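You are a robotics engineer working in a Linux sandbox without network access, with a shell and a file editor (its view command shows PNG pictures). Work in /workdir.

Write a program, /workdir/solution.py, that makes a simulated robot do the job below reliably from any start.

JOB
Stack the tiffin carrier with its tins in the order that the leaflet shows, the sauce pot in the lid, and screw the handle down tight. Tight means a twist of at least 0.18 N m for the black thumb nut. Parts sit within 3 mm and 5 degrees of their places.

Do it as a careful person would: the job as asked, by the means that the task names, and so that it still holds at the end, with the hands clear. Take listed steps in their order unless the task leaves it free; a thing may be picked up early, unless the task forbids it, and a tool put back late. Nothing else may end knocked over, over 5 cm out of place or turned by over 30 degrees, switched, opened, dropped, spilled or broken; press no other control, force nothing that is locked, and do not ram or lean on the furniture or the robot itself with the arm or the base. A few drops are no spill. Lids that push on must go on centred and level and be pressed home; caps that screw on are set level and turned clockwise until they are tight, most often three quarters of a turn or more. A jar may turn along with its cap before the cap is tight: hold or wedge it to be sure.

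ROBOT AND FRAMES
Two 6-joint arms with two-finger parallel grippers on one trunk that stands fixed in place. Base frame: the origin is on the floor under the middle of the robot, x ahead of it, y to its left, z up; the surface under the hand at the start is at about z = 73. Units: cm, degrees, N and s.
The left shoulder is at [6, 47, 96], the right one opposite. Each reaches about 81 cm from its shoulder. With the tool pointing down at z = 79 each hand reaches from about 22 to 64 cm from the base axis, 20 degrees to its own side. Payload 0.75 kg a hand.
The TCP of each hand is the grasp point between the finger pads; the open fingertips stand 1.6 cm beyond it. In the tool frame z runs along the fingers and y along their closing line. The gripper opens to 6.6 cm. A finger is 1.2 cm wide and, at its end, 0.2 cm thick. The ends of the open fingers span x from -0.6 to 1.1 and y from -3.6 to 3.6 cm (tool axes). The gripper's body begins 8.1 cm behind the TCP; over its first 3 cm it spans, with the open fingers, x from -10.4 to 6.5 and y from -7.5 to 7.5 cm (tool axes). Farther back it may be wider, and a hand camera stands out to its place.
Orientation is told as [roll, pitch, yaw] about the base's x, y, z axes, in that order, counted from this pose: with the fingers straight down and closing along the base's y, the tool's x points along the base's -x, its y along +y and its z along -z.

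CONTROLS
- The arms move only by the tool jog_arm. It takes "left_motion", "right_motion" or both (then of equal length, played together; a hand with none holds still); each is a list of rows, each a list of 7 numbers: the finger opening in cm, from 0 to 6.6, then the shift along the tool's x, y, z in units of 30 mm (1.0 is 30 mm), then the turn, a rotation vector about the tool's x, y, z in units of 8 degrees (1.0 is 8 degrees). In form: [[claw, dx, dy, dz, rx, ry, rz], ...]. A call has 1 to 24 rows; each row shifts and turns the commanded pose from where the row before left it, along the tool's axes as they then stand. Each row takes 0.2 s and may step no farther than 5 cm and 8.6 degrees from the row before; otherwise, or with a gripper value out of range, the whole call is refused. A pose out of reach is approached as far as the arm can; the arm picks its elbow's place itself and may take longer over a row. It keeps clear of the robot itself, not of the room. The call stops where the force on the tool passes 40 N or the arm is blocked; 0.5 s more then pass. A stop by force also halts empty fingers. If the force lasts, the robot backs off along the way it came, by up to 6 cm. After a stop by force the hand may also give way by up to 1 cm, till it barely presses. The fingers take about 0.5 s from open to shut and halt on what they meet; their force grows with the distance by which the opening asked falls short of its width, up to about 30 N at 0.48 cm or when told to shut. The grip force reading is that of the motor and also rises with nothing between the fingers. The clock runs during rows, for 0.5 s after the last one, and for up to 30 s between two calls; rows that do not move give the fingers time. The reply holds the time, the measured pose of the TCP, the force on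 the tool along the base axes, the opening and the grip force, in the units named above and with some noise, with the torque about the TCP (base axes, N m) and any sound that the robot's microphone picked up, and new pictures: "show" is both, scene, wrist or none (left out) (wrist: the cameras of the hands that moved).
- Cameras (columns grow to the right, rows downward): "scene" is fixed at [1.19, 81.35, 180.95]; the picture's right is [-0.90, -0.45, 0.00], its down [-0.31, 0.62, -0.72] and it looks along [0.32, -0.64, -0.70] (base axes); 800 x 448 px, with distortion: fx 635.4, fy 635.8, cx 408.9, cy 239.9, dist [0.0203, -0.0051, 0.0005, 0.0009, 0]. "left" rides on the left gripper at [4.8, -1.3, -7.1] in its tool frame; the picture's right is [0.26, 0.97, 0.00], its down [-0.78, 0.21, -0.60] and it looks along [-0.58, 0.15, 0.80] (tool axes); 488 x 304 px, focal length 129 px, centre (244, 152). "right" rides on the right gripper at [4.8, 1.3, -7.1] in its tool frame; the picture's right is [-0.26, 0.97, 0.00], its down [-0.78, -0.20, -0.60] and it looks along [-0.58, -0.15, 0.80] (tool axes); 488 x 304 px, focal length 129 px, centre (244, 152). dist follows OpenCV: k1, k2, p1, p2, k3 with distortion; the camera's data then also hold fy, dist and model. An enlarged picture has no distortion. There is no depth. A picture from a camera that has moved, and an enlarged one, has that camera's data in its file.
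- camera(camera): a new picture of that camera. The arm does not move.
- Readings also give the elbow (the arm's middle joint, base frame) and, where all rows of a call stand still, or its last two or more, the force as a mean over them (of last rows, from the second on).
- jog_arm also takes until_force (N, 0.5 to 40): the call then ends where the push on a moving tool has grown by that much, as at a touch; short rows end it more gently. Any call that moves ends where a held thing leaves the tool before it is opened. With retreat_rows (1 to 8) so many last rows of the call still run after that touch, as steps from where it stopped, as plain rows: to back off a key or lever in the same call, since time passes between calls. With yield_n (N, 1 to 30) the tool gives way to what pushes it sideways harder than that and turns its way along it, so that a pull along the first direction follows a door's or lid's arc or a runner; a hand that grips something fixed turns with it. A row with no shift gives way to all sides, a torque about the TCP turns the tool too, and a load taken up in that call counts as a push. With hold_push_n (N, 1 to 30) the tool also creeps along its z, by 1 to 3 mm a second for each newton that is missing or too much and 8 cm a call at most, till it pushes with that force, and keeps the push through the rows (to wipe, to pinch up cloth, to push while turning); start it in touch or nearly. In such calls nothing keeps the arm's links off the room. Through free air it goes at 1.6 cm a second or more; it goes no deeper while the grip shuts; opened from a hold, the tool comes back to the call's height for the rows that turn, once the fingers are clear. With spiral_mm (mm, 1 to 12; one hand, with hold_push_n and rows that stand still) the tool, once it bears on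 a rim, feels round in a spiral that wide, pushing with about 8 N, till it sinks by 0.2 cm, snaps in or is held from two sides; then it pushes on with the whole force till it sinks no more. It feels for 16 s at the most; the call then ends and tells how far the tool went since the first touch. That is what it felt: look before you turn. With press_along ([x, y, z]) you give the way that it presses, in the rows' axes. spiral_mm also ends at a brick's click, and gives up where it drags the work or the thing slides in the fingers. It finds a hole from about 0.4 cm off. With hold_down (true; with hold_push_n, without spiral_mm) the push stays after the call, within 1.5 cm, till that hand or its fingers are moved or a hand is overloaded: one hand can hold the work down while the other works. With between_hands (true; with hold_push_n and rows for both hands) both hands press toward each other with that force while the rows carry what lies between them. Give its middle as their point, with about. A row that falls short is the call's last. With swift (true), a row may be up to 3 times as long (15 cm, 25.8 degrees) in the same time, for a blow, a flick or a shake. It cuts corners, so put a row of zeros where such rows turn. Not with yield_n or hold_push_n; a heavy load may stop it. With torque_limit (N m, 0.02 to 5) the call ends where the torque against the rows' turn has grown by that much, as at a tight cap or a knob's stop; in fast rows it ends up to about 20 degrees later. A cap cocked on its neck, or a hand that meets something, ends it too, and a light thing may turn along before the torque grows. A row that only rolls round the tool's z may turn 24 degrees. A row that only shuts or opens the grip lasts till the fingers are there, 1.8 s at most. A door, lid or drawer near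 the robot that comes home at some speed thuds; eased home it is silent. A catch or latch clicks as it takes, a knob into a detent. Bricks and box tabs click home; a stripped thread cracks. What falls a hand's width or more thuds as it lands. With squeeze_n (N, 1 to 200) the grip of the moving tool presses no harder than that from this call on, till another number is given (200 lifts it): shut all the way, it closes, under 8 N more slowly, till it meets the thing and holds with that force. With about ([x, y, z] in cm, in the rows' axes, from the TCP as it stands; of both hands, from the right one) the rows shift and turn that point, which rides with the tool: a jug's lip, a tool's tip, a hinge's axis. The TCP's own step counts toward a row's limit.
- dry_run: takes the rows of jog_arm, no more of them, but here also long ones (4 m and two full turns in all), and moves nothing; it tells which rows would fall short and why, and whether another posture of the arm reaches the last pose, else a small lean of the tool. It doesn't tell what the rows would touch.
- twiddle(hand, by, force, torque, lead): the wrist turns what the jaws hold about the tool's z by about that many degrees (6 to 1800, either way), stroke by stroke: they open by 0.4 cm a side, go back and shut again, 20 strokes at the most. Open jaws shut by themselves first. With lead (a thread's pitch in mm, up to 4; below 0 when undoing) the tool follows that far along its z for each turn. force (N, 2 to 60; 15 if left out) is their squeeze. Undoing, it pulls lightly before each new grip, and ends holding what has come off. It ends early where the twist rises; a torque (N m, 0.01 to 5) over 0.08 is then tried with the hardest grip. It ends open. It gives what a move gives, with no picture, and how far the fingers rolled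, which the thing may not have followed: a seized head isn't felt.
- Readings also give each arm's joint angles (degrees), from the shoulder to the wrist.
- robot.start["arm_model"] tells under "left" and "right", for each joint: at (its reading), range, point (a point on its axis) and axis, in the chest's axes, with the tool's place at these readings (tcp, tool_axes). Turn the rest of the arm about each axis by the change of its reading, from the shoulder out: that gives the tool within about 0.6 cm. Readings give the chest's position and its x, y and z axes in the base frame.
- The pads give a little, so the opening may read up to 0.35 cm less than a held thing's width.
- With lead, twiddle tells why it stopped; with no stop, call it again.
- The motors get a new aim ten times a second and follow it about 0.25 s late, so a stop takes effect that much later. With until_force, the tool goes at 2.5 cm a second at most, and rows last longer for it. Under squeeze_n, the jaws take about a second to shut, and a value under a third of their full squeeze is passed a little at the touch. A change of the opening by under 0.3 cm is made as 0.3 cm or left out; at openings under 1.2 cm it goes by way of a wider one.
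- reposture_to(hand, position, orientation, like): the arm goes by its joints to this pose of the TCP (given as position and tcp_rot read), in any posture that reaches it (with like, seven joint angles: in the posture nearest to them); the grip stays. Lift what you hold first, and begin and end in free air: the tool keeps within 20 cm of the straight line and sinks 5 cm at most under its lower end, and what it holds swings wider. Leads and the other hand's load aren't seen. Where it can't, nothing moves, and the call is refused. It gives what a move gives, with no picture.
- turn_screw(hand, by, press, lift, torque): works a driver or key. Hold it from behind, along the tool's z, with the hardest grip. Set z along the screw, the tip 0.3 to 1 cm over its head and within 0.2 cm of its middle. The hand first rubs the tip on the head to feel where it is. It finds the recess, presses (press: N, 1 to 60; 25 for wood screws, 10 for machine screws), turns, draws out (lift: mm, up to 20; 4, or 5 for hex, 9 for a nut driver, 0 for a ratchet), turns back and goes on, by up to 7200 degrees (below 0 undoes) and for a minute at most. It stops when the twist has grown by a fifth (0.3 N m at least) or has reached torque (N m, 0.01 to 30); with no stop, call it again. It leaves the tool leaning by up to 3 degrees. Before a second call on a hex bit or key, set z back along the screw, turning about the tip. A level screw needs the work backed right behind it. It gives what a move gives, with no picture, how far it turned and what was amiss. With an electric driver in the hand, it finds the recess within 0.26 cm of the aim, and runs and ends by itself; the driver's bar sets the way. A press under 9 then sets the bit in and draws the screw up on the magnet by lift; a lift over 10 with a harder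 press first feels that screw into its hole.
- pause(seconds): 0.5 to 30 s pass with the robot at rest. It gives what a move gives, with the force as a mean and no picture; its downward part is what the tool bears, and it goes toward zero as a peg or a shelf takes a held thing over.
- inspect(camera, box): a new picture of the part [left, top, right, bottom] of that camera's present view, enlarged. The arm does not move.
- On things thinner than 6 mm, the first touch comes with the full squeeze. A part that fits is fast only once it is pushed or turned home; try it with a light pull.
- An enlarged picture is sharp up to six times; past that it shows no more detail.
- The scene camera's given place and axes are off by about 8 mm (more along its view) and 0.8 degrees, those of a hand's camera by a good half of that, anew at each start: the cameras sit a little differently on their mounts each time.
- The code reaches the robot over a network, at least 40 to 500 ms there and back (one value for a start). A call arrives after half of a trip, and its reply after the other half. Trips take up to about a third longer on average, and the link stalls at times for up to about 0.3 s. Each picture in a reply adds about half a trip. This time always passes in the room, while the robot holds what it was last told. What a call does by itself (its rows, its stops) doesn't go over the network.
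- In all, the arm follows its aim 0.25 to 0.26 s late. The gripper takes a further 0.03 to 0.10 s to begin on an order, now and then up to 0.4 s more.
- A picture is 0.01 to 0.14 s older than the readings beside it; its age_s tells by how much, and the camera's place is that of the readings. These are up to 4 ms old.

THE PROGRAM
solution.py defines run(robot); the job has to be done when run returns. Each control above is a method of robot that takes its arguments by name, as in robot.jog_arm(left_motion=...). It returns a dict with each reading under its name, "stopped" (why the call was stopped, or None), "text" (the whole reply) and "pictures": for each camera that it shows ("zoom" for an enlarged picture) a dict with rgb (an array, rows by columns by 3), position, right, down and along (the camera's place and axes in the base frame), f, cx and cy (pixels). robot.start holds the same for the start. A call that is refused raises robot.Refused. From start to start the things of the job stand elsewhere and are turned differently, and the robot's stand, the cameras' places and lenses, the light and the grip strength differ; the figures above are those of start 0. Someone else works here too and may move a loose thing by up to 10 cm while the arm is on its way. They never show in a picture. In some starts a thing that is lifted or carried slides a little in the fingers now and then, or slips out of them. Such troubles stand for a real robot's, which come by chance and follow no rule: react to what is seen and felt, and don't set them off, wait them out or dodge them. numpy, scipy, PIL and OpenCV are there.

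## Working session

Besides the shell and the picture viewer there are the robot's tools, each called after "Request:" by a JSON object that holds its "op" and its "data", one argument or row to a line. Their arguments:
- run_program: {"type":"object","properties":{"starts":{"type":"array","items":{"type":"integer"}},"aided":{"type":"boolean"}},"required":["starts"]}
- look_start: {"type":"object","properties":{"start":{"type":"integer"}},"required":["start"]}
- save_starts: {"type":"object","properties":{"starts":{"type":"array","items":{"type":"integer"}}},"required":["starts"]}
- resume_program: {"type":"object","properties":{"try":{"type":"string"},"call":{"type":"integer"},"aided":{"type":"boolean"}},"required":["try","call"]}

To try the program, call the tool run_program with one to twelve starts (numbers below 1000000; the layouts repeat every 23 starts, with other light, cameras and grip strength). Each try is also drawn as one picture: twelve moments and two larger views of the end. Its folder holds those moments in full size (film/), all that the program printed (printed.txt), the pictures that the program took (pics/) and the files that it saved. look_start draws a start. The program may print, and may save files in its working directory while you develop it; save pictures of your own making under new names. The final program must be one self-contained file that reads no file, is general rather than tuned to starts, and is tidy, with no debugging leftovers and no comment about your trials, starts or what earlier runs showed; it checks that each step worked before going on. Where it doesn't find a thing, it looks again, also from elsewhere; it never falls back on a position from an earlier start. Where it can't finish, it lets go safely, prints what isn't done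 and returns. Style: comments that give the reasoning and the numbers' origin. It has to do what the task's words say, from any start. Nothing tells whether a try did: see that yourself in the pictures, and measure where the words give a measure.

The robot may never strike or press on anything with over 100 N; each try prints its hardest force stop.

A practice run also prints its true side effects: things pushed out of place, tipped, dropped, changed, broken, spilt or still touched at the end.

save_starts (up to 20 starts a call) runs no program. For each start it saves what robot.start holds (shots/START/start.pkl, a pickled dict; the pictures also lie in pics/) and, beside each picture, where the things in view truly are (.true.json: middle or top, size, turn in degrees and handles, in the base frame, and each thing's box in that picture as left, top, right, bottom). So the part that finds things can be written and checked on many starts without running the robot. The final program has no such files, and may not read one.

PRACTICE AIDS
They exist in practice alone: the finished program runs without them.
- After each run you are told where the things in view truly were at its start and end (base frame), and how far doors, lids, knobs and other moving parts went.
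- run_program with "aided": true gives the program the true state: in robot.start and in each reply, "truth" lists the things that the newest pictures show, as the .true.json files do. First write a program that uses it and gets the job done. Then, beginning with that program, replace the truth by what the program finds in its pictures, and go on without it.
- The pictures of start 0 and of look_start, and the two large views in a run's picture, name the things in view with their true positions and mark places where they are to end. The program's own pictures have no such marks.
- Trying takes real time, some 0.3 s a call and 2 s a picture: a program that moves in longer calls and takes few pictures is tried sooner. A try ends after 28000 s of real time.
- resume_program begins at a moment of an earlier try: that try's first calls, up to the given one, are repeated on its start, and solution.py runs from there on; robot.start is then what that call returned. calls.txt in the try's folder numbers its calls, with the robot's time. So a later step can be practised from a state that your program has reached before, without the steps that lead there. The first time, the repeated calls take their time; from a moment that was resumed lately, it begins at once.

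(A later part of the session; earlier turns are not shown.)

```bash
cd /workdir && cat src/5_world.py src/6_finding.py
```

```text
# ---------------------------------------------------------------------------
# The world: the things' poses and the arms' errors, adjusted together to all
# that the pictures have shown. The joint readings repeat to a tenth of a
# millimetre but are off by millimetres and degrees; the pictures tell by how much.
# ---------------------------------------------------------------------------

# How far a pose may be from its first guess: shifts in cm and turns in degrees, in its own axes.
FLAT = np.array([3, 3, .03, .15, .15, 20])      # on the board
LOOSE = np.array([3, 3, .6, 15, 15, 20])        # over its edge, or not yet known
HELD = np.array([.4, .4, .4, 5, 5, 5])          # in the fingers
STANCE = np.array([.03, .03, .03, .06, .06, .06])       # a tool, beyond what its arm's fifteen errors explain
BENT = np.array([.15, .15, .15, .6, .6, .6])        # the same under a load or a push


def on_board(pose):
    return shift(z=BOARD_TOP - pose[2, 3]) @ upright(pose)


class Place:
    """A pose that holds for a while: where a thing stands, how it sits in a hand, or a tool's local error."""

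    def __init__(self, pose, spread, hand=None, guess=None):
        self.pose, self.spread, self.hand = pose, np.asarray(spread, float), hand
        self.guess = pose if guess is None else guess


class Thing:
    def __init__(self, name, kind, place=None):
        self.name, self.kind, self.place, self.solids = name, kind, place, tuple(SHAPES[kind])
        self.top = kind, name.split()[0], shift()       # what shows from above: its kind, colour and pose

    @property
    def pose(self):
        hand = self.place.hand
        return hand.tool @ self.place.pose if hand else self.place.pose


class Sighting:
    """A fit, with the weight that is left once its shared errors are allowed for."""

    def __init__(self, fit, place):
        self.pose, self.best, self.place, self.trust = fit.pose, fit.best, place, 1.
        picture, hand = fit.picture, place.hand
        self.viewer = (picture.arm, picture.read, picture.stance)
        self.holder = hand and (hand, hand.read, hand.stance)
        # The shapes hold to 0.15 mm. Blur shifts an outline by a quarter pixel, which reads as depth.
        ray = np.r_[inv(fit.pose)[:3, 3] - fit.points.mean(0), 0, 0, 0]
        size = np.sqrt(fit.points.var(0).sum())
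        floor = np.diag([.015] * 3 + [.015 / size / RAD] * 3) ** 2
        floor += np.outer(ray, ray) * (ray @ ray) * (.25 / picture.f / size) ** 2
        self.information = np.linalg.inv(np.linalg.inv(fit.information) + floor)

    def linearise(self):
        """The misfit, and its slopes by all that it depends on."""
        arm, read, stance = self.viewer
        tool, pose = arm.true(read) @ stance.pose, self.place.pose
        movers = [(-1, arm, read, stance, tool)]
        if self.place.hand is arm:
            pose, movers = tool @ pose, []
        elif self.holder:
            hand, read, stance = self.holder
            movers.append((1, hand, read, stance, hand.true(read) @ stance.pose))
            pose = movers[1][-1] @ pose
        camera = tool @ arm.lens()
        slopes = {self.place: np.eye(6), arm: np.c_[np.zeros((6, 9)), -frame_twists(pose, camera)]}
        for sign, mover, read, stance, frame in movers:
            slopes.setdefault(mover, np.zeros((6, 15)))[:, :9] = sign * mover.error_twists(pose, read)
            slopes[stance] = sign * frame_twists(pose, frame)
        return to_vector(inv(camera @ self.pose) @ pose) - self.best, slopes


class World:
    def __init__(self, arms):
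        self.arms, self.things, self.board = arms, [], None
        self.sightings, self.lasting = [], None       # the first `lasting` sightings are kept for good

    def adjust(self, rounds=3):
        """Gauss-Newton over all errors and places; sightings that disagree with the rest lose weight."""
        for turn in range(rounds):
            terms = [s.linearise() for s in self.sightings]
            places = [p for p in dict.fromkeys(p for _, slopes in terms for p in slopes) if p not in self.arms]
            spreads = [a.SPREAD for a in self.arms] + [p.spread for p in places]
            ends = np.cumsum([len(spread) for spread in spreads])
            index = dict(zip(self.arms + places, np.split(np.arange(ends[-1]), ends[:-1])))
            off = np.concatenate([a.errors for a in self.arms] + [to_vector(inv(p.guess) @ p.pose) for p in places])
            matrix = np.diag(np.concatenate(spreads) ** -2.)
            pull = -matrix @ off
            for sighting, (misfit, slopes) in zip(self.sightings, terms):
                if turn:
                    sighting.trust = 1 / (1 + misfit @ sighting.information @ misfit / 15)
                columns, slope = np.concatenate([index[p] for p in slopes]), np.hstack(list(slopes.values()))
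                weighted = slope.T @ sighting.information * sighting.trust
                matrix[np.ix_(columns, columns)] += weighted @ slope
                pull[columns] -= weighted @ misfit
            step = np.linalg.solve(matrix, pull)
            for arm in self.arms:
                arm.errors += step[index[arm]]
            for place in places:
                place.pose = place.pose @ from_vector(step[index[place]])

    def fit(self, picture, thing, doubt, pose=None):
        """Fits a thing that is within `doubt` cm of its pose (or of `pose`); other things may hide it."""
        camera = picture.camera()
        pose = picture.pose_of(thing) if pose is None else pose
        others = [(inv(o.pose), o.solids) for o in self.things if o not in (thing, self.board)]
        others += [(inv(arm.tool), arm.blocks()) for arm in self.arms
                   if arm is not picture.arm and picture.stance is picture.arm.stance]

        def hidden(points):
            covered = np.zeros(len(points), bool)
            for frame, solids in others:
                local, eye = carry(frame @ pose, points), carry(frame, camera[:3, 3])
                if bounds(solids).hides(local, eye, 0.).any():
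                    for solid in solids:
                        covered |= solid.hides(local, eye, 0.)
            return covered

        spread = np.minimum(thing.place.spread + [0, 0, doubt, 2 * doubt, 2 * doubt, 0], np.repeat([1, 8], 3) * doubt)
        reach = min(doubt * picture.f / np.linalg.norm(camera[:3, 3] - pose[:3, 3]), 30)
        return picture.fit(thing.solids, inv(camera) @ pose, spread, reach, hidden)

    def trial(self, picture, thing, doubts, pose=None):
        """Fits ever more narrowly, without any effect on what is known."""
        for doubt in doubts:
            fit = self.fit(picture, thing, doubt, pose)
            if not fit:
                break
            pose = picture.camera() @ fit.found
        return fit

    def refine(self, pictures, things, doubts, least=.5):
        """Fits things in all pictures, ever more narrowly, and keeps the fits that match `least` of the outline."""
        if self.lasting:
            del self.sightings[self.lasting:-40]
        earlier = len(self.sightings)
        for doubt in doubts:
            fits = [(self.fit(picture, thing, doubt), thing) for thing in things for picture in pictures]
            fits = [(fit, thing) for fit, thing in fits if fit and fit.match >= least]
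            self.sightings[earlier:] = [Sighting(fit, thing.place) for fit, thing in fits]
            self.adjust()
        return [fit for fit, _ in fits]

    def inside(self, points):
        """How far within the board's edge points lie, seen from above."""
        return ([44, 17] - np.abs(carry(inv(self.board.pose), points)[..., :2])).min(-1)


# ---------------------------------------------------------------------------
# Finding things. The pictures are laid flat onto level planes; a thing is where
# its edges and its colours, each at its own height, agree with them.
# ---------------------------------------------------------------------------

CELL = .25
CORNER = np.array([10., -80.])          # the map spans what the arms can reach
MAP_SIZE = (288, 576)
BOARD_BLUE = np.array([100., 138., 175.])       # the board in neutral light, for the white balance
TIN_COLOURS = ("green", "red", "white", "yellow")


def paints(rgb):
    """How much each pixel of a white-balanced picture looks like each paint, from 0 to 1."""
    r, g, b = np.moveaxis(rgb, -1, 0)
    top = np.maximum(np.maximum(r, g), b) + 10

    def above(value, level, width):
        return np.clip((value - level) / width + .5, 0, 1)

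    bright = above(top, 105, 40)
    return {"blue": above((b - r) / top, .2, .1) * above((b - g) / top, .08, .08) * above(top, 60, 20),
            "green": above((g - np.maximum(r, b)) / top, .08, .12),
            "red": above((r - np.maximum(g, b)) / top, .25, .2) * above((b - g) / top, -.16, .12),
            "yellow": above((g - b) / top, .25, .2) * above((g - r) / top, -.33, .1) * above((r - g) / top, 0, .1),
            "white": (1 - above((top - np.minimum(np.minimum(r, g), b)) / top, .24, .14)) * bright,
            "black": 1 - bright}


def balance(pictures):
    """Gives each picture the colours it would have in neutral light, going by the blue board."""
    for arm in {p.arm for p in pictures}:
        own = np.vstack([p.rgb[p.free] for p in pictures if p.arm is arm]).astype(np.float32)
        blue = own[(own[:, 2] > 1.25 * own[:, 0]) & (own[:, 2] > 50)]
        if len(blue) < 500:
            raise Trouble("the board is not in view")
        arm.gain = (BOARD_BLUE / np.median(blue, axis=0)).astype(np.float32)


class Map:
    """Some pictures, laid flat at any height and merged, the nearer view counting more."""

    def __init__(self, pictures):
        self.pictures, self.layers = pictures, {}

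    def layer(self, z):
        if z not in self.layers:
            x, y = np.indices(MAP_SIZE).reshape(2, -1) * CELL + CORNER[:, None]
            total, sums = 1e-6, {}
            for picture in self.pictures:
                points = carry(inv(picture.camera()), np.c_[x, y, np.full_like(x, z)])
                lookup = picture.pixels(points).reshape(*MAP_SIZE, 2).astype(np.float32)
                weight = (picture.shows(points) * (30 / np.linalg.norm(points, axis=1)) ** 4).reshape(MAP_SIZE)
                flat = cv2.remap(picture.smooth, lookup, None, cv2.INTER_LINEAR)
                # Edges as complex numbers of twice their direction: both signs of a step add up, clutter cancels.
                edge = ((cv2.Sobel(flat, -1, 0, 1) + 1j * cv2.Sobel(flat, -1, 1, 0)) ** 2).sum(2) / 64
                fields = paints(cv2.remap(picture.rgb, lookup, None, cv2.INTER_LINEAR) * picture.arm.gain)
                fields["edge"] = edge / (np.abs(edge) + 5 ** 2)
                total = total + weight
                sums = {key: sums.get(key, 0) + weight * field for key, field in fields.items()}
            self.layers[z] = {key: fft.fft2((value / total).astype(np.complex64)) for key, value in sums.items()}
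        return self.layers[z]

    def match(self, marks):
        """For each cell, the weighted sum of the fields under marks (field, point, weight) set off from it."""
        total = 0
        for field, points, weights in marks:
            heights = np.round(points[:, 2] / .8) * .8 + TABLE_TOP
            for z in np.unique(heights):
                kernel = np.zeros(MAP_SIZE, np.complex64)
                cells = np.round(points[heights == z, :2] / CELL).astype(int)
                np.add.at(kernel, tuple(cells.T), weights[heights == z])
                total = total + self.layer(z)[field] * fft.fft2(kernel).conj()
        return fft.ifft2(total).real


def patch(x, y, z, inside=lambda x, y: True):
    return np.array([[a, b, z] for a in np.arange(*x, CELL) for b in np.arange(*y, CELL) if inside(a, b)])


def ring(inner, outer, z, x=0.):
    return patch((-outer, outer), (-outer, outer), z, lambda a, b: inner <= np.hypot(a, b) <= outer) + [x, 0, 0]


@functools.lru_cache(None)
def looks(kind, colour):
    """The colours by which a part is known from above: (paint, points, weight)."""
    def both_ears(z):
        return np.vstack([ring(.5, .95, z, x) for x in RODS[:, 0]])

    if kind == "tin":
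        return [(colour, both_ears(3.3), .7), (colour, ring(5.1, 5.45, 3.6), .3)]
    return {"lid": [("green", ring(0, 5.2, .4), .7), ("green", both_ears(.9), .3)],
            "frame": [("white", ring(0, 5.2, .8), .7), ("white", both_ears(.8), .3), ("white", ring(6.3, 7, .8), -.5)],
            "pot": [("white", ring(0, 1.9, 2.7), .6)],
            "handle": [("black", patch((-2.75, 2.8), (-.5, .6), 4.6), .7), ("white", both_ears(.4), .3)],
            "nut": [("black", ring(.4, 1., 1.3), 1.), ("black", ring(2., 2.6, 1.3), -1.)]}[kind]


def search(chart, kind, colour=None, rest=np.eye(4)):
    """The best score of a part in each cell of the map, and the heading that gives it."""
    rest = shift(z=BOARD_TOP - TABLE_TOP) @ rest
    points, directions = outline(SHAPES[kind], carry(inv(rest), [0, 0, 1e3]), CELL,
                                 lambda p: p[:, 2] < 6)     # the rods' tips are too small to count
    best, headings = np.full(MAP_SIZE, -9.), np.zeros(MAP_SIZE)
    for angle in [0] if kind in ("pot", "nut") else range(0, 180, 4):
        pose = turn_z(angle) @ rest
        along = directions @ pose[:3, :3].T
        marks = [("edge", carry(pose, points), -(along[:, 0] + 1j * along[:, 1]) ** 2 / len(points))]
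        marks += [(paint, carry(pose, where), np.full(len(where), weight / len(where)))
                  for paint, where, weight in looks(kind, colour)]
        score = chart.match(marks)
        headings[score > best] = angle
        best = np.maximum(best, score)
    return best, headings


def find_board(pictures):
    chart = Map(pictures)
    blue = fft.ifft2(chart.layer(BOARD_TOP)["blue"]).real > .5
    blue = cv2.morphologyEx(blue.astype(np.uint8), cv2.MORPH_OPEN, np.ones((7, 7), np.uint8))
    if blue.sum() * CELL ** 2 < 1000:       # a third of its area
        raise Trouble("the board is not in view")
    centre, (width, length), angle = cv2.minAreaRect(np.argwhere(blue).astype(np.float32))
    return shift(*(CORNER + CELL * np.array(centre)), TABLE_TOP) @ turn_z(angle + 90 * (length > width))


def board_only(picture):
    """The picture with nothing left in it but the board's silhouette, so that no other edge can be taken for it."""
    blue = (paints(picture.rgb * picture.arm.gain)["blue"] > .5) & picture.free
    blue = cv2.morphologyEx(blue.astype(np.uint8), cv2.MORPH_OPEN, np.ones((5, 5), np.uint8))
    plain = copy.copy(picture)
    plain.smooth = np.zeros_like(picture.smooth)
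    if blue.any():
        cv2.fillConvexPoly(plain.smooth, cv2.convexHull(cv2.findNonZero(blue)), (99, 99, 99))
    plain.smooth = cv2.GaussianBlur(plain.smooth, (0, 0), 1.5)
    return plain
```

```bash
cd /workdir && cat src/7_arm.py src/8_room.py
```

```text
# ---------------------------------------------------------------------------
# Moving an arm
# ---------------------------------------------------------------------------

OPEN = 6.6
# Friction holds each joint until its command is this far ahead (degrees, measured on the arms).
PLAY = np.array([.15, .8, .35, .18, .22, .15])


class Stopped(Trouble):
    """The robot ended a move early."""


def between(a, b, step, turn):
    """Poses from a (left out) to b on a straight line, `step` cm and `turn` degrees apart at the most."""
    way = to_vector(inv(a) @ b)
    count = int(max(np.linalg.norm(way[:3]) / step, np.linalg.norm(way[3:]) / turn)) + 1
    return [a @ from_vector(way * i / count) for i in range(1, count + 1)]


class Arm(Linkage):
    """One arm. `read` is its reading, `aim` its command, and `tool` where it really is."""

    def __init__(self, robot, name):
        self.robot, self.name, self.side = robot, name, 1 if name == "right" else -1
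        start = robot.start
        self.read = shift()
        self.note(start)
        self.aim, self.claw, self.gain = self.read, self.gap, np.ones(3, np.float32)
        self.play, self.synced = np.zeros(6), False
        super().__init__(np.add(start["chest position"], start["arm_model"][name]["point"][1]),
                         inv(self.read) @ camera_pose(start["pictures"][name]))
        self.parked = self.forward([30 * self.side, -30, 110, 0, 100, 0])       # high up, near its shoulder

    def note(self, reply):
        before, self.read = self.read, shift(*reply[self.name + "_position"])
        self.read[:3, :3] = Rotation.from_euler("xyz", reply[self.name + "_tcp_rot"], degrees=True).as_matrix()
        self.read = self.read @ DOWN
        self.gap, self.force = reply[self.name + "_finger_gap"], np.array(reply[self.name + "_ft_force"])
        self.reply = reply
        # The tool's local error outlasts small moves.
        if (np.abs(to_vector(inv(before) @ self.read)) > [6, 6, 6, 12, 12, 12]).any():
            self.stance = Place(shift(), STANCE)

    @property
    def tool(self):
        return self.true(self.read) @ self.stance.pose

    def blocks(self, gap=None):
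        return hand_blocks(round(self.gap if gap is None else gap, 1), self.side)

    def send(self, aims, **options):
        """Commands a row for each pose, or more where it would pass a row's limits of 5 cm and 8.6 degrees."""
        aims = [pose for a, b in zip([self.aim] + aims, aims) for pose in between(a, b, 4.8, 8.4)]
        for first in range(0, len(aims), 24):
            path, sag = [self.aim] + aims[first:first + 24], self.sag()
            rows = [[self.claw, *(to_vector(inv(a) @ b) / [3, 3, 3, 8, 8, 8]).tolist()] for a, b in zip(path, path[1:])]
            self.note(self.robot.jog_arm(**{self.name + "_motion": rows}, **options))
            self.aim = path[-1]
            for step in np.diff([self.joints(pose) for pose in path], axis=0):
                self.play = np.clip(self.play + step, -PLAY, PLAY)
            if self.reply["stopped"]:
                self.guess_aim(sag)
                raise Stopped(f"the {self.name} arm stopped: {self.reply['stopped']}")

    def sag(self):
        """How far the joints' commands are ahead of them on account of the weight that they bear."""
        return self.joints(self.aim) - self.play - self.joints(self.read)

    def guess_aim(self, sag):
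        """After a call that chose its own end, the command is known only roughly."""
        self.aim, self.play, self.synced = self.forward(self.joints(self.read) + sag), np.zeros(6), False

    def sync(self):
        """Rows are steps from a command that no reading tells. A move by joints sets it to a known pose."""
        if not self.synced:
            angles = Rotation.from_matrix((self.aim @ DOWN)[:3, :3]).as_euler("xyz", degrees=True)
            self.note(self.robot.reposture_to(hand=self.name, position=self.aim[:3, 3].tolist(),
                                              orientation=angles.tolist()))
            self.synced = True

    def follow(self, angles, **options):
        """Goes through joint readings. The command leads each joint by its sag and, while it turns, its play."""
        way = np.clip(np.diff([self.joints(self.read), *angles], axis=0) / .06, -1, 1)
        self.send([self.forward(q) for q in angles + way * PLAY + self.sag()], **options)

    def move(self, goal, step=1., **options):
        poses = between(self.read, self.as_read(goal @ inv(self.stance.pose)), step, min(4 * step, 6))
        self.follow([self.joints(pose) for pose in poses], **options)

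    def nudge(self, turns):
        """Turns some joints a little, and leaves the others at rest in the middle of their play."""
        self.follow([self.joints(self.read) + turns])

    def miss(self, goal, at=np.eye(4)):
        """How far a frame `at` on the tool is from where `goal` wants it: a shift and a turn, in the base's axes."""
        now, wanted = self.tool @ at, goal @ at
        return np.r_[wanted[:3, 3] - now[:3, 3], to_vector(wanted @ inv(now))[3:]]

    def settle(self, goal, within=.15, tries=5, step=1.):
        """Moves, and moves again by what friction and sag have left over."""
        for _ in range(tries):
            self.move(goal, step)
            miss = self.miss(goal)
            if np.linalg.norm(miss[:3]) < within and np.linalg.norm(miss[3:]) < 5 * within:
                break
        return np.linalg.norm(miss[:3])

    def trim(self, goal, points, within, tries=12):
        """Brings points on the tool over their places at `goal`, by the wrist alone; returns the worst miss.

        The joints stick and slip by some tenths of a degree, which is least harm at the wrist.
        Each try lands anew, and a joint that is near enough is left alone.
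        """
        for attempt in range(tries + 1):
            now = carry(self.tool, points)
            miss = (carry(goal, points) - now)[:, :2]
            worst = np.linalg.norm(miss, axis=1).max()
            if worst < within * (1 + attempt / tries) or attempt == tries:
                return worst
            _, pivots, axes = self.chain(self.joints(self.read))
            effect = np.array([np.cross(axes[j], now - pivots[j])[:, :2].ravel() * RAD for j in (3, 4, 5)]).T
            turns = np.linalg.solve(effect.T @ effect + 1e-4 * np.eye(3), effect.T @ miss.ravel())
            size = np.abs(effect * turns).max(0)
            self.nudge(np.r_[0, 0, 0, turns * (size >= min(.6 * within, size.max()))])

    def roll(self, to, step=23., **options):
        """Turns the last joint alone to an angle; a row that only rolls may turn 24 degrees. True if it got there."""
        turn, sag = to - self.joints(self.aim)[5], self.sag()
        count = min(int(abs(turn) / step) + 1, 24)
        rows = [[self.claw, 0, 0, 0, 0, 0, turn / count / 8]] * count
        self.note(self.robot.jog_arm(**{self.name + "_motion": rows}, **options))
        if self.reply["stopped"]:
            self.guess_aim(sag)
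        else:
            self.aim, self.play[5] = self.aim @ turn_z(turn), np.sign(turn) * PLAY[5]
        return not self.reply["stopped"]

    def grip(self, opening, **options):
        self.claw = float(opening)
        self.send([self.aim] * 3, **options)

    def develop(self, data):
        """A picture also tells the newest reading: the arm creeps on for a second after a move."""
        picture = Picture(data, self)
        self.read = picture.read
        return picture

    def picture(self):
        return self.develop(self.robot.camera(camera=self.name)["pictures"][self.name])

    def zoom(self, whole, point, radius):
        """An enlarged picture of what lies within `radius` cm of a point, or None if that is out of view."""
        point = carry(inv(whole.camera()), [point])
        size = np.array(whole.rgb.shape[1::-1])
        middle = whole.pixels(point)[0]
        if point[0, 2] < 1 or (middle < 0).any() or (middle > size).any():
            return None
        # Away from the picture's middle the wide lens stretches things by 1 / cos^2 of the angle.
        pixels = radius * whole.f * np.linalg.norm(point) / point[0, 2] ** 2
        half = size / 2 * np.clip(2 * pixels / size[1], 1 / 6, 1)
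        middle = np.clip(middle, half, size - half)
        reply = self.robot.inspect(camera=self.name, box=np.r_[middle - half, middle + half].tolist())
        return self.develop(reply["pictures"]["zoom"])


# ---------------------------------------------------------------------------
# Keeping clear: the room between a hand, its load and everything else
# ---------------------------------------------------------------------------

def gap_to(solids, pose, cloud):
    """The least distance from a shape at `pose` to a cloud of points; 5 cm stands for any more."""
    local = carry(inv(pose), cloud)
    local = local[bounds(solids).distance(local) < 5]
    if not len(local):
        return 5.
    return min(5., *(solid.distance(local).min() for solid in solids))


class Room:
    """The surroundings, less the things that a move is meant to touch, with shapes (solids, pose) added."""

    def __init__(self, world, *left_out, added=()):
        self.board = world.board.pose[:3, 3]
        shapes = [(t.solids, t.pose) for t in world.things if t not in (world.board, *left_out)]
        self.cloud = np.vstack([carry(pose, skin(solids)) for solids, pose in [*shapes, *added]])

    def furniture(self, points):
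        """The least distance from points to the furniture.

        The leaflet, 27 high and 42 wide, stands 2 cm or more behind the board and leans back by
        30 degrees. A wall rises 13 cm beyond the board's right end and a fridge 20 beyond its left.
        The robot's stand is 83 high and ends at x = 20.
        """
        x, y, z = (points - self.board).T
        leaflet = np.maximum(np.maximum((19 - x) * .87 + z * .5, np.abs(y) - 27), z - 28)
        stand = np.maximum(points[:, 0] - 20, points[:, 2] - 84)
        return min(leaflet.min(), stand.min(), 57 + y.min(), 64 - y.max())

    def around(self, arm, tool, gap=None, load=None):
        """The room round a hand at `tool`, and round its load, which is (solids, pose in the hand)."""
        blocks = arm.blocks(gap)
        points = carry(tool, corners(blocks))
        # The fingertips have to come close to the board; the body behind them doesn't.
        body = points[corners(blocks)[:, 2] < -2, 2].min() - BOARD_TOP
        room = min(gap_to(blocks, tool, self.cloud), self.furniture(points), body)
        _, _, elbow, wrist, _, _ = arm.chain(arm.joints(tool))[1]
        along = np.clip((self.cloud - elbow) @ (wrist - elbow) / FOREARM ** 2, 0, 1)
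        room = min(room, np.linalg.norm(self.cloud - elbow - np.outer(along, wrist - elbow), axis=1).min() - 3.5)
        return min(room, self.round_thing(load[0], tool @ load[1])) if load else room

    def round_thing(self, solids, pose):
        return min(gap_to(solids, pose, self.cloud), self.furniture(carry(pose, skin(solids))))


def sweep(arm, a, b):
    """Poses from a to b. The wrist moves as the first three joints would move it, and the
    tool turns about the vertical, the way round that its last joint allows: a level load stays level."""
    qa, qb = arm.joints(a), arm.joints(b)
    spin = (qb - qa) @ [1, 0, 0, 0, 0, -1]
    rest = np.r_[0, 0, 0, to_vector(inv(a) @ turn_z(-spin) @ b)[3:]]
    for count in itertools.count(int(max(abs(spin) / 7, np.abs(qb - qa)[:3].max() / 4)) + 1, 3):
        poses = [a]
        for t in np.arange(1, count + 1) / count:
            pose = turn_z(t * spin) @ a @ from_vector(t * rest)
            pose[:3, 3] = arm.chain(qa + t * (qb - qa))[1][3]
            poses.append(pose @ shift(z=HAND))
        steps = np.abs([to_vector(inv(p) @ q) for p, q in zip(poses, poses[1:])])
        if np.linalg.norm(steps[:, :3], axis=1).max() < 2.5 and np.linalg.norm(steps[:, 3:], axis=1).max() < 7.5:
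            return poses[1:]


def lifted(arm, tool, z):
    """The pose raised to height z, and drawn toward the shoulder as far as reach asks."""
    pose = shift(z=max(z - tool[2, 3], 0)) @ tool
    wrist = carry(pose, [0, 0, -HAND]) - arm.shoulder
    out = np.hypot(*wrist[:2])
    limit = np.sqrt(max(59.6 ** 2 - wrist[2] ** 2, 0))      # the straight arm spans 60.6
    return shift(*(wrist[:2] / out * min(limit - out, 0))) @ pose


SIDESTEPS = [shift()] + [turn_z(a) @ shift(d) @ turn_z(-a) for d in (4, 9, 15) for a in range(0, 360, 45)]
# 2.5 cm covers the sag and the lag of an arm on the move.
BERTH = 2.5


def route(arm, start, goal, room, load=None):
    """The lowest clear way between two readings, so that what slips falls least far; None if there is none."""
    def space(pose):
        return room.around(arm, arm.true(pose), load=load) if arm.slack(pose) > -4 else -9.

    def clear(poses, needed):
        return all(space(pose) >= needed for pose in poses[len(poses) // 2:] + poses[:len(poses) // 2])

    def exits(end, z):
        """Roomy poses at height z to which the tool can rise from an end, coming no nearer to things than it is."""
        tops = (lifted(arm, step @ end, z) for step in SIDESTEPS)
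        needed = min(space(end) - .4, 1.5)
        return list(itertools.islice((top for top in tops if space(top) >= BERTH
                                      and clear(sweep(arm, end, top), needed)), 3))

    for z in TABLE_TOP + np.array([6, 10, 14, 19, 24, 28, 33]):
        for detour, a, b in itertools.product((0, .25), exits(start, z), exits(goal, z)):
            across = sweep(arm, a, b)
            if detour:
                middle = across[len(across) // 2]
                middle = shift(*(arm.shoulder - middle[:3, 3])[:2] * detour) @ middle
                across = sweep(arm, a, middle) + sweep(arm, middle, b)
            if clear(across, BERTH - .3):
                # Each leg ends with a pause, or the lagging arm would cut the corner.
                return sweep(arm, start, a) + [a] + across + [b] + sweep(arm, b, goal)
    return None
```

```bash
cd /workdir && cat src/9a_scout.py src/9b_plans.py src/9c_worker.py
```

```text
# ---------------------------------------------------------------------------
# Looking round
# ---------------------------------------------------------------------------

# Views of the right arm that cover its half of the table from above the rods, with the wrist
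# turned enough to tell its errors apart: the TCP's place, its heading, and leans ahead and aside.
VIEWS = [((31, -39, 103), 0, 0, 0), ((51, -39, 103), 0, 8, 0), ((44, -30, 102), 100, 0, 12),
         ((50, -17, 103), 15, 15, 0), ((46, -13, 103), 15, 52, 0), ((33, -13, 103), 0, 0, -8),
         ((42, -26, 102), -75, 0, -10)]
PARTS = [(colour + " tin", "tin") for colour in TIN_COLOURS] + [
    ("lid", "lid"), ("frame", "frame"), ("pot", "pot"), ("handle", "handle"), ("nut 1", "nut"), ("nut 2", "nut")]
GRID = np.dstack([*(np.indices(MAP_SIZE) * CELL + CORNER[:, None, None]), np.full(MAP_SIZE, BOARD_TOP)])
PADS = shift(.2, 0, 1.)         # the middle of the fingertips' hold, in the tool's frame
# How a held thing may have swung or slid there, in steps that one fit can bridge.
SLIPS = [shift(), turn_x(4), turn_x(-4), shift(z=.6), shift(x=.6), shift(x=-.6)] + [
    turn(sign * angle) for angle in (3, 8, 16, 24) for turn in (turn_y, turn_z) for sign in (1, -1)]


class Lost(Trouble):
    """A thing is not where it was believed to be."""

    def __init__(self, thing):
        super().__init__(f"the {thing.name} is not where it was")
        self.thing = thing


def view_pose(arm, place, yaw, ahead, aside):
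    return (shift(*np.multiply(place, [1, arm.side, 1])) @ turn_z(arm.side * yaw) @ turn_y(-ahead)
            @ turn_x(arm.side * aside) @ DOWN)


def feet(thing, pose):
    """Points that must be on the board for a thing to stand flat on it."""
    return carry(pose, RODS if thing.kind == "handle" else np.zeros((1, 3)))


def moved_by(thing, pose):
    """How far another pose would take a thing, seen from above; round things have no heading."""
    points = RODS * (thing.kind not in ("pot", "nut"))
    return np.linalg.norm((carry(pose, points) - carry(thing.pose, points))[:, :2], axis=1).max()


class Scout:
    """Finds the things and keeps track of them."""

    def __init__(self, robot):
        self.left, self.right = self.arms = [Arm(robot, "left"), Arm(robot, "right")]
        self.world = World(self.arms)
        self.part = {name: Thing(name, kind) for name, kind in PARTS}
        self.frame = self.part["frame"]

    def load(self, arm):
        return next((thing for thing in self.world.things if thing.place.hand is arm), None)

    def other(self, arm):
        return self.left if arm is self.right else self.right

    def travel(self, arm, goal):
        """Takes a hand, with its load, to about a pose, clear of everything."""
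        thing, other = self.load(arm), self.other(arm)
        room = Room(self.world, thing, added=[(other.blocks(), other.tool)])
        arm.sync()
        poses = route(arm, arm.read, arm.as_read(goal), room, thing and (thing.solids, thing.place.pose))
        if poses is None:
            raise Trouble(f"the {arm.name} hand finds no clear way")
        arm.follow([arm.joints(pose) for pose in poses])

    def park(self, arm):
        if np.linalg.norm(arm.miss(arm.parked)[:3]) > 5:
            self.travel(arm, arm.true(arm.parked))

    def survey(self):
        for arm in self.arms:
            # Tipping the shoulder back lifts the hand, also from the edge of its reach.
            arm.send(sweep(arm, arm.aim, arm.forward(arm.joints(arm.aim) + [0, -10, 0, 0, 5, 0])))
        pictures = []
        for arm in (self.right, self.left):
            arm.send(sweep(arm, arm.aim, arm.parked))
            arm.sync()
        for arm in self.arms:
            for view in VIEWS:
                arm.send(sweep(arm, arm.aim, view_pose(arm, *view)))
                pictures.append(arm.picture())
            arm.send(sweep(arm, arm.aim, arm.parked))
        self.calibrate(pictures)
        chart = Map(pictures)
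        missing = [thing for thing in self.part.values() if not self.find(thing, chart)]
        self.world.lasting = len(self.world.sightings)
        for thing in missing:
            self.seek(thing)

    def calibrate(self, pictures):
        """The board's straight edges, seen in many postures, give the arms' errors."""
        world = self.world
        balance(pictures)
        world.board = Thing("board", "board", Place(find_board(pictures), [3, 3, .01, .02, .02, 3]))
        world.things.append(world.board)
        world.refine([board_only(picture) for picture in pictures], [world.board], (6, 6, 3), .25)
        world.sightings.clear()
        if len(world.refine(pictures, [world.board], (1.5, .7), .25)) < len(pictures) / 2:
            raise Trouble("the board's edges don't match the pictures")

    def stand(self, thing, pose):
        """Gives a thing a new place; away from the board's edge it stands flat."""
        if self.world.inside(feet(thing, pose)).min() > .8 and tilt(pose) < 5 and abs(pose[2, 3] - BOARD_TOP) < 1:
            thing.place = Place(on_board(pose), FLAT)
        else:
            thing.place = Place(pose, LOOSE)

    def find(self, thing, chart):
        """Searches a map for a thing, where nothing else is known to be."""
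        world = self.world
        if thing in world.things:
            world.things.remove(thing)
        score, headings = search(chart, *thing.top)
        free = world.inside(GRID) > -13
        for other in world.things:
            if other is not world.board and not other.place.hand:
                taken = {"nut": 2.2, "pot": 3, "handle": 1.5}.get(other.kind, 5.5)
                free &= np.linalg.norm(GRID[..., :2] - other.pose[:2, 3], axis=2) > taken
        cell = np.unravel_index(np.where(free, score, -9).argmax(), MAP_SIZE)
        if score[cell] < .75:
            debug("not found", thing.name, score[cell])
            return False
        # Of the two headings that look alike, keep to the one that the thing had.
        flipped = bool(thing.place) and np.cos((headings[cell] - heading(thing.pose)) * RAD) < 0
        thing.place = Place(shift(*GRID[cell]) @ turn_z(headings[cell] + 180 * flipped), LOOSE)
        world.refine(chart.pictures, [thing], (1.2, .8), .4)
        rough = thing.place
        self.stand(thing, thing.pose)
        world.sightings = [sighting for sighting in world.sightings if sighting.place is not rough]
        matches = [fit.match for fit in world.refine(chart.pictures, [thing], (.5,), .4)]
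        debug("found", thing.name, score[cell], pp(thing.pose), np.array(matches))
        if max(matches, default=0) < .7:
            return False
        world.things.append(thing)
        return True

    def seek(self, thing):
        """Looks for a thing from one view after another, beginning where it was last seen."""
        last = thing.pose if thing.place else self.world.board.pose
        if thing in self.world.things:
            self.world.things.remove(thing)
        views = [(arm, view_pose(arm, *view)) for arm in self.arms if not self.load(arm) for view in VIEWS]
        pictures = []
        for arm, view in sorted(views, key=lambda item: apart(item[1], last)):
            if not self.load(self.other(arm)):
                self.park(self.other(arm))
            self.travel(arm, view)
            pictures.append(arm.picture())
            if self.find(thing, Map(pictures)):
                return
        raise Trouble(f"the {thing.name} is not to be seen")

    def confirm(self, thing, pictures):
        """Measures a standing thing anew. False if it was moved; it has then been found again."""
        fits = [fit for picture in pictures if (fit := self.world.trial(picture, thing, (1., .4)))]
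        best = max(fits, key=lambda fit: fit.match, default=None)
        if best and best.match > .72:
            found = best.picture.camera() @ best.found
            moved = moved_by(thing, found)
            if moved > .3:
                self.stand(thing, found)
            self.world.refine(pictures, [thing], (.4,))
            debug("confirm", thing.name, best.match, "moved", moved, pp(thing.pose))
            return moved < 1.5
        debug("confirm failed", thing.name, best and best.match)
        if not self.find(thing, Map(pictures)):
            raise Lost(thing)
        return False

    def track(self, thing, picture, witnesses=()):
        """Measures how a held thing sits in the fingers, in a picture from that hand.

        From one side, a swung thing can look much like a straight one. So each way that it may
        have slipped is also held against other pictures, and has to fit the better the larger it is.
        """
        hand, before, options = thing.place.hand, thing.place.pose, []
        for slip in SLIPS:
            fit = self.world.trial(picture, thing, (.5, .2), hand.tool @ PADS @ slip @ inv(PADS) @ before)
            pose = fit and hand.lens() @ fit.found
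            if not fit or any(np.abs(carry(pose, RODS) - carry(other, RODS)).max() < .06
                              and np.abs(pose[:3, 2] - other[:3, 2]).max() < RAD for _, _, other in options):
                continue
            seen = [self.world.trial(witness, thing, (.25,), hand.tool @ pose) for witness in witnesses]
            change = np.abs(to_vector(inv(PADS) @ pose @ inv(before) @ PADS)) @ [.04, .04, .04, .008, .008, .004]
            options.append((np.mean([other.match for other in [fit] + seen if other]) - change, fit, pose))
            if fit.match > .88 and options[-1][0] > .8:
                break
        score, fit, pose = max(options, key=lambda option: option[0], default=(0, None, None))
        if not fit or fit.match < .5:
            raise Lost(thing)
        thing.place = Place(pose, HELD, hand)
        self.world.sightings.append(Sighting(fit, thing.place))
        debug("track", thing.name, fit.match, score, len(options), to_vector(inv(PADS) @ pose @ inv(before) @ PADS))
# ---------------------------------------------------------------------------
# Grasps, and choosing where to take and to put things
# ---------------------------------------------------------------------------

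# pose: the tool in the thing's frame. opening: the fingers on the way in. width: what they close on.
# fits: the part can go onto the carrier when held so.
Grasp = collections.namedtuple("Grasp", "pose opening width cost fits")
ABOVE = 5.      # the hand looks from this high over a grasp, and leaves by the same way


def pinch(azimuth, radius, z, spin, lean, depth):
    """A tool whose pads meet a point, with the fingertips `depth` beyond it, leaning about its closing line.

    At a spin of 90 degrees the closing line is radial. The pads' middle is 0.2 cm along the tool's x.
    A leaning finger's corner hangs lower, so it goes in less deep.
    """
    return (turn_z(azimuth) @ shift(radius, 0, z) @ turn_z(spin) @ DOWN @ turn_y(lean)
            @ shift(-.2 * (radius > 0), 0, depth - 1.6 - .55 * abs(np.sin(lean * RAD))))


@functools.lru_cache(None)
def grasps(kind, side):
    leans, found = (0, 12, -12, 24, -24), []
    for azimuth, lean in itertools.product(range(0, 360, 15), leans):
        cost, from_ear = abs(lean) / 12, min(azimuth % 180, -azimuth % 180)
        if kind == "tin" and from_ear >= 30:
            # By the wall, short of the food. Only half way between the ears does the hand pass
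            # between the rods, and only on one side of the fingers does the camera see an ear.
            found += [Grasp(pinch(azimuth, 5.36, 3., spin * side, lean, .85), 2.6, .26, cost + (spin > 0),
                            from_ear == 90 and spin < 0 and not lean) for spin in (-90, 90)]
        elif kind == "lid":
            found.append(Grasp(pinch(azimuth, 0, 1.1, 90, lean, .45), OPEN, 5.2, cost, not from_ear and cost < 2))
        elif kind == "pot":
            found.append(Grasp(pinch(azimuth, 0, 2., 90, lean, .45), 6.2, 4.4, cost, cost < 2))
        elif kind == "nut":
            found.append(Grasp(pinch(azimuth, 0, 1.3, 90, lean, .65), 4., 2.6, cost, not lean))
        elif kind == "handle" and not from_ear:
            found.append(Grasp(pinch(azimuth, 0, 4.4, 0, lean, .9), 3.6, 1.64, cost, cost < 2))
        elif kind == "frame" and not from_ear:
            # By a rod below its thread, closing along the frame so that it can't swing down.
            found += [Grasp(pinch(azimuth, ROD_X, 16.2, spin, lean, .8), 3., .6, cost, False) for spin in (-90, 90)]
    return found


def merit(arm, pose, grasp, room):
    """How good a grasp of a thing at `pose` is; None where it is out of reach or too close to something."""
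    tool = pose @ grasp.pose
    ease = arm.ease(tool)
    ease = min(ease, arm.ease(shift(z=ABOVE) @ tool)) if ease > 2 else ease
    if ease <= 2:
        return None
    clear = min(room.around(arm, shift(z=z) @ tool, grasp.opening) for z in (0, 2.5))
    above = room.around(arm, shift(z=ABOVE) @ tool, OPEN) if clear > .5 else 0
    if above < 1:
        return None
    return min(ease, 20) / 10 + min(clear, above, 2.5) - grasp.cost


def ranked(arm, thing, pose, room, fitting=False):
    """The possible grasps of a thing at `pose` as (merit, grasp), best first."""
    options = [(merit(arm, pose, grasp, room), grasp) for grasp in grasps(thing.kind, arm.side)
               if grasp.fits or not fitting]
    return sorted((option for option in options if option[0] is not None), key=lambda option: -option[0])


def spots(world, margin, step):
    """Level places on the board, `margin` within its edge."""
    points = carry(world.board.pose, [[u, v, .8] for u in np.arange(margin - 44, 44.1 - margin, step)
                                      for v in np.arange(margin - 17, 17.1 - margin, step)])
    return np.c_[points[:, :2], np.full(len(points), BOARD_TOP)]


def reach(arm, points):
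    return np.linalg.norm((points - arm.shoulder)[..., :2], axis=-1)


def plan_move(world, thing, wanted, added=()):
    """An arm, its grasp and a free place to take a thing to; None if there are none.

    `wanted(place, room)` gives a place's merit, or None. Shapes in `added` will come to stand in the room.
    """
    left, right = world.arms
    now, later = Room(world, thing), Room(world, thing, added=added)
    radius = {"nut": 1.3, "pot": 2.2, "handle": 5.}.get(thing.kind, TIN_RADIUS)
    points = spots(world, min(radius + 1.5, 4.), 2.)
    free = np.array([np.linalg.norm(later.cloud[:, :2] - point[:2], axis=1).min() for point in points]) - radius
    for arm in (right, left):
        picks, plans, good = ranked(arm, thing, thing.pose, now), [], 0
        # Roomy places come first that the right hand reaches with ease; a leaning tool reaches 8 cm farther.
        cost = np.abs(reach(right, points) - 43).clip(9) + reach(arm, points).clip(58) - 2 * free.clip(max=7)
        cost += .1 * np.linalg.norm(points - thing.pose[:3, 3], axis=1)
        possible = (free > 1.2) & (reach(arm, points) < 66 + radius) & bool(picks)
        for point in points[possible][np.argsort(cost[possible])][:80]:
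            before, worth = len(plans), None
            for angle in range(0, 360, 15 if radius > 3 else 45):
                place = shift(*point) @ turn_z(angle)
                if world.inside(feet(thing, place)).min() < 2.5 or later.round_thing(thing.solids, place) < 1.2:
                    continue
                worth = wanted(place, later) if radius > 3 or not angle else worth
                both = ((merit(arm, place, grasp, now), first, grasp) for first, grasp in picks)
                option = worth is not None and next((option for option in both if option[0] is not None), None)
                if option:
                    # A long turn of the wrist makes a thing swing in the fingers.
                    turn = abs(arm.joints(place @ option[2].pose)[5] - arm.joints(thing.pose @ option[2].pose)[5])
                    plans.append((worth + option[0] + option[1] - turn / 180, arm, option[2], place))
            good += len(plans) > before
            if good == 4:
                break
        if plans:
            return max(plans, key=lambda plan: plan[0])[1:]
    return None


def best_merit(arm, thing, place, room, fitting):
    return max((worth for worth, _ in ranked(arm, thing, place, room, fitting)), default=None)


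# ---------------------------------------------------------------------------
# Taking things and putting them down
# ---------------------------------------------------------------------------

class Worker(Scout):
    def pick(self, arm, thing, grasp):
        """Takes a thing. False if it turns out to stand elsewhere, so that the grasp must be chosen anew."""
        self.make_way(arm, thing.pose)
        arm.claw = OPEN
        self.travel(arm, shift(z=ABOVE) @ thing.pose @ grasp.pose)
        if not self.confirm(thing, [arm.picture()]):
            return False
        arm.claw = grasp.opening
        arm.settle(shift(z=2.5) @ thing.pose @ grasp.pose, .3, 2)
        if not self.confirm(thing, [arm.picture()]):
            return False
        goal = thing.pose @ grasp.pose
        arm.settle(shift(z=1) @ goal, .2, 3)
        arm.settle(goal, step=.5)
        debug("at", thing.name, arm.miss(goal), arm.force)
        arm.grip(0)
        debug("shut", arm.gap, grasp.width, arm.miss(goal))
        if not grasp.width - .45 < arm.gap < grasp.width + .3 or arm.gap < .12:
            self.withdraw(arm, grasp.opening)
            raise Trouble(f"the fingers missed the {thing.name}")
        self.grasp[arm] = grasp
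        thing.place = Place(inv(arm.tool) @ thing.pose, HELD, arm)
        arm.settle(shift(z=3) @ arm.tool, .5, 2, .5)
        self.track(thing, arm.picture())
        return True

    def make_way(self, arm, pose):
        """Parks the other hand if it is near where this one is to work."""
        if apart(self.other(arm).tool, pose) < 30:
            self.park(self.other(arm))

    def withdraw(self, arm, opening, height=ABOVE):
        arm.grip(opening)
        arm.move(shift(z=height) @ arm.tool)

    def put(self, arm, place):
        thing = self.load(arm)
        self.make_way(arm, place)
        self.travel(arm, shift(z=2.5) @ place @ inv(thing.place.pose))
        self.track(thing, arm.picture())
        goal = place @ inv(thing.place.pose)
        arm.settle(shift(z=.8) @ goal, .3, 3)
        arm.settle(goal, .2, 2, .3)
        debug("put", thing.name, arm.miss(goal), arm.force)
        self.stand(thing, thing.pose)
        self.withdraw(arm, self.grasp[arm].opening)
        arm.grip(OPEN)
        self.confirm(thing, [arm.picture()])

    def relocate(self, thing, wanted, added=()):
        """Moves a thing to a place that is `wanted`. False if there is no way to."""
        plan = plan_move(self.world, thing, wanted, added)
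        if plan:
            arm, grasp, place = plan
            debug("relocate", thing.name, arm.name, pp(place), grasp.cost)
            if self.pick(arm, thing, grasp):
                self.put(arm, place)
        return bool(plan)

    def fetch(self, thing):
        """Gets a thing into the right hand, held so that it can go onto the carrier."""
        arm = self.right
        for _ in range(7):
            if self.load(arm) is thing:
                return
            room = Room(self.world, thing)
            options = ranked(arm, thing, thing.pose, room, fitting=True)
            if options:
                self.pick(arm, thing, options[0][1])
            elif not self.relocate(thing, lambda place, room: best_merit(arm, thing, place, room, True)):
                # Second best is a place from which the right hand can move it on.
                if ranked(arm, thing, thing.pose, room) or not self.relocate(
                        thing, lambda place, room: best_merit(arm, thing, place, room, False)):
                    break
        raise Trouble(f"the {thing.name} could not be taken")
```

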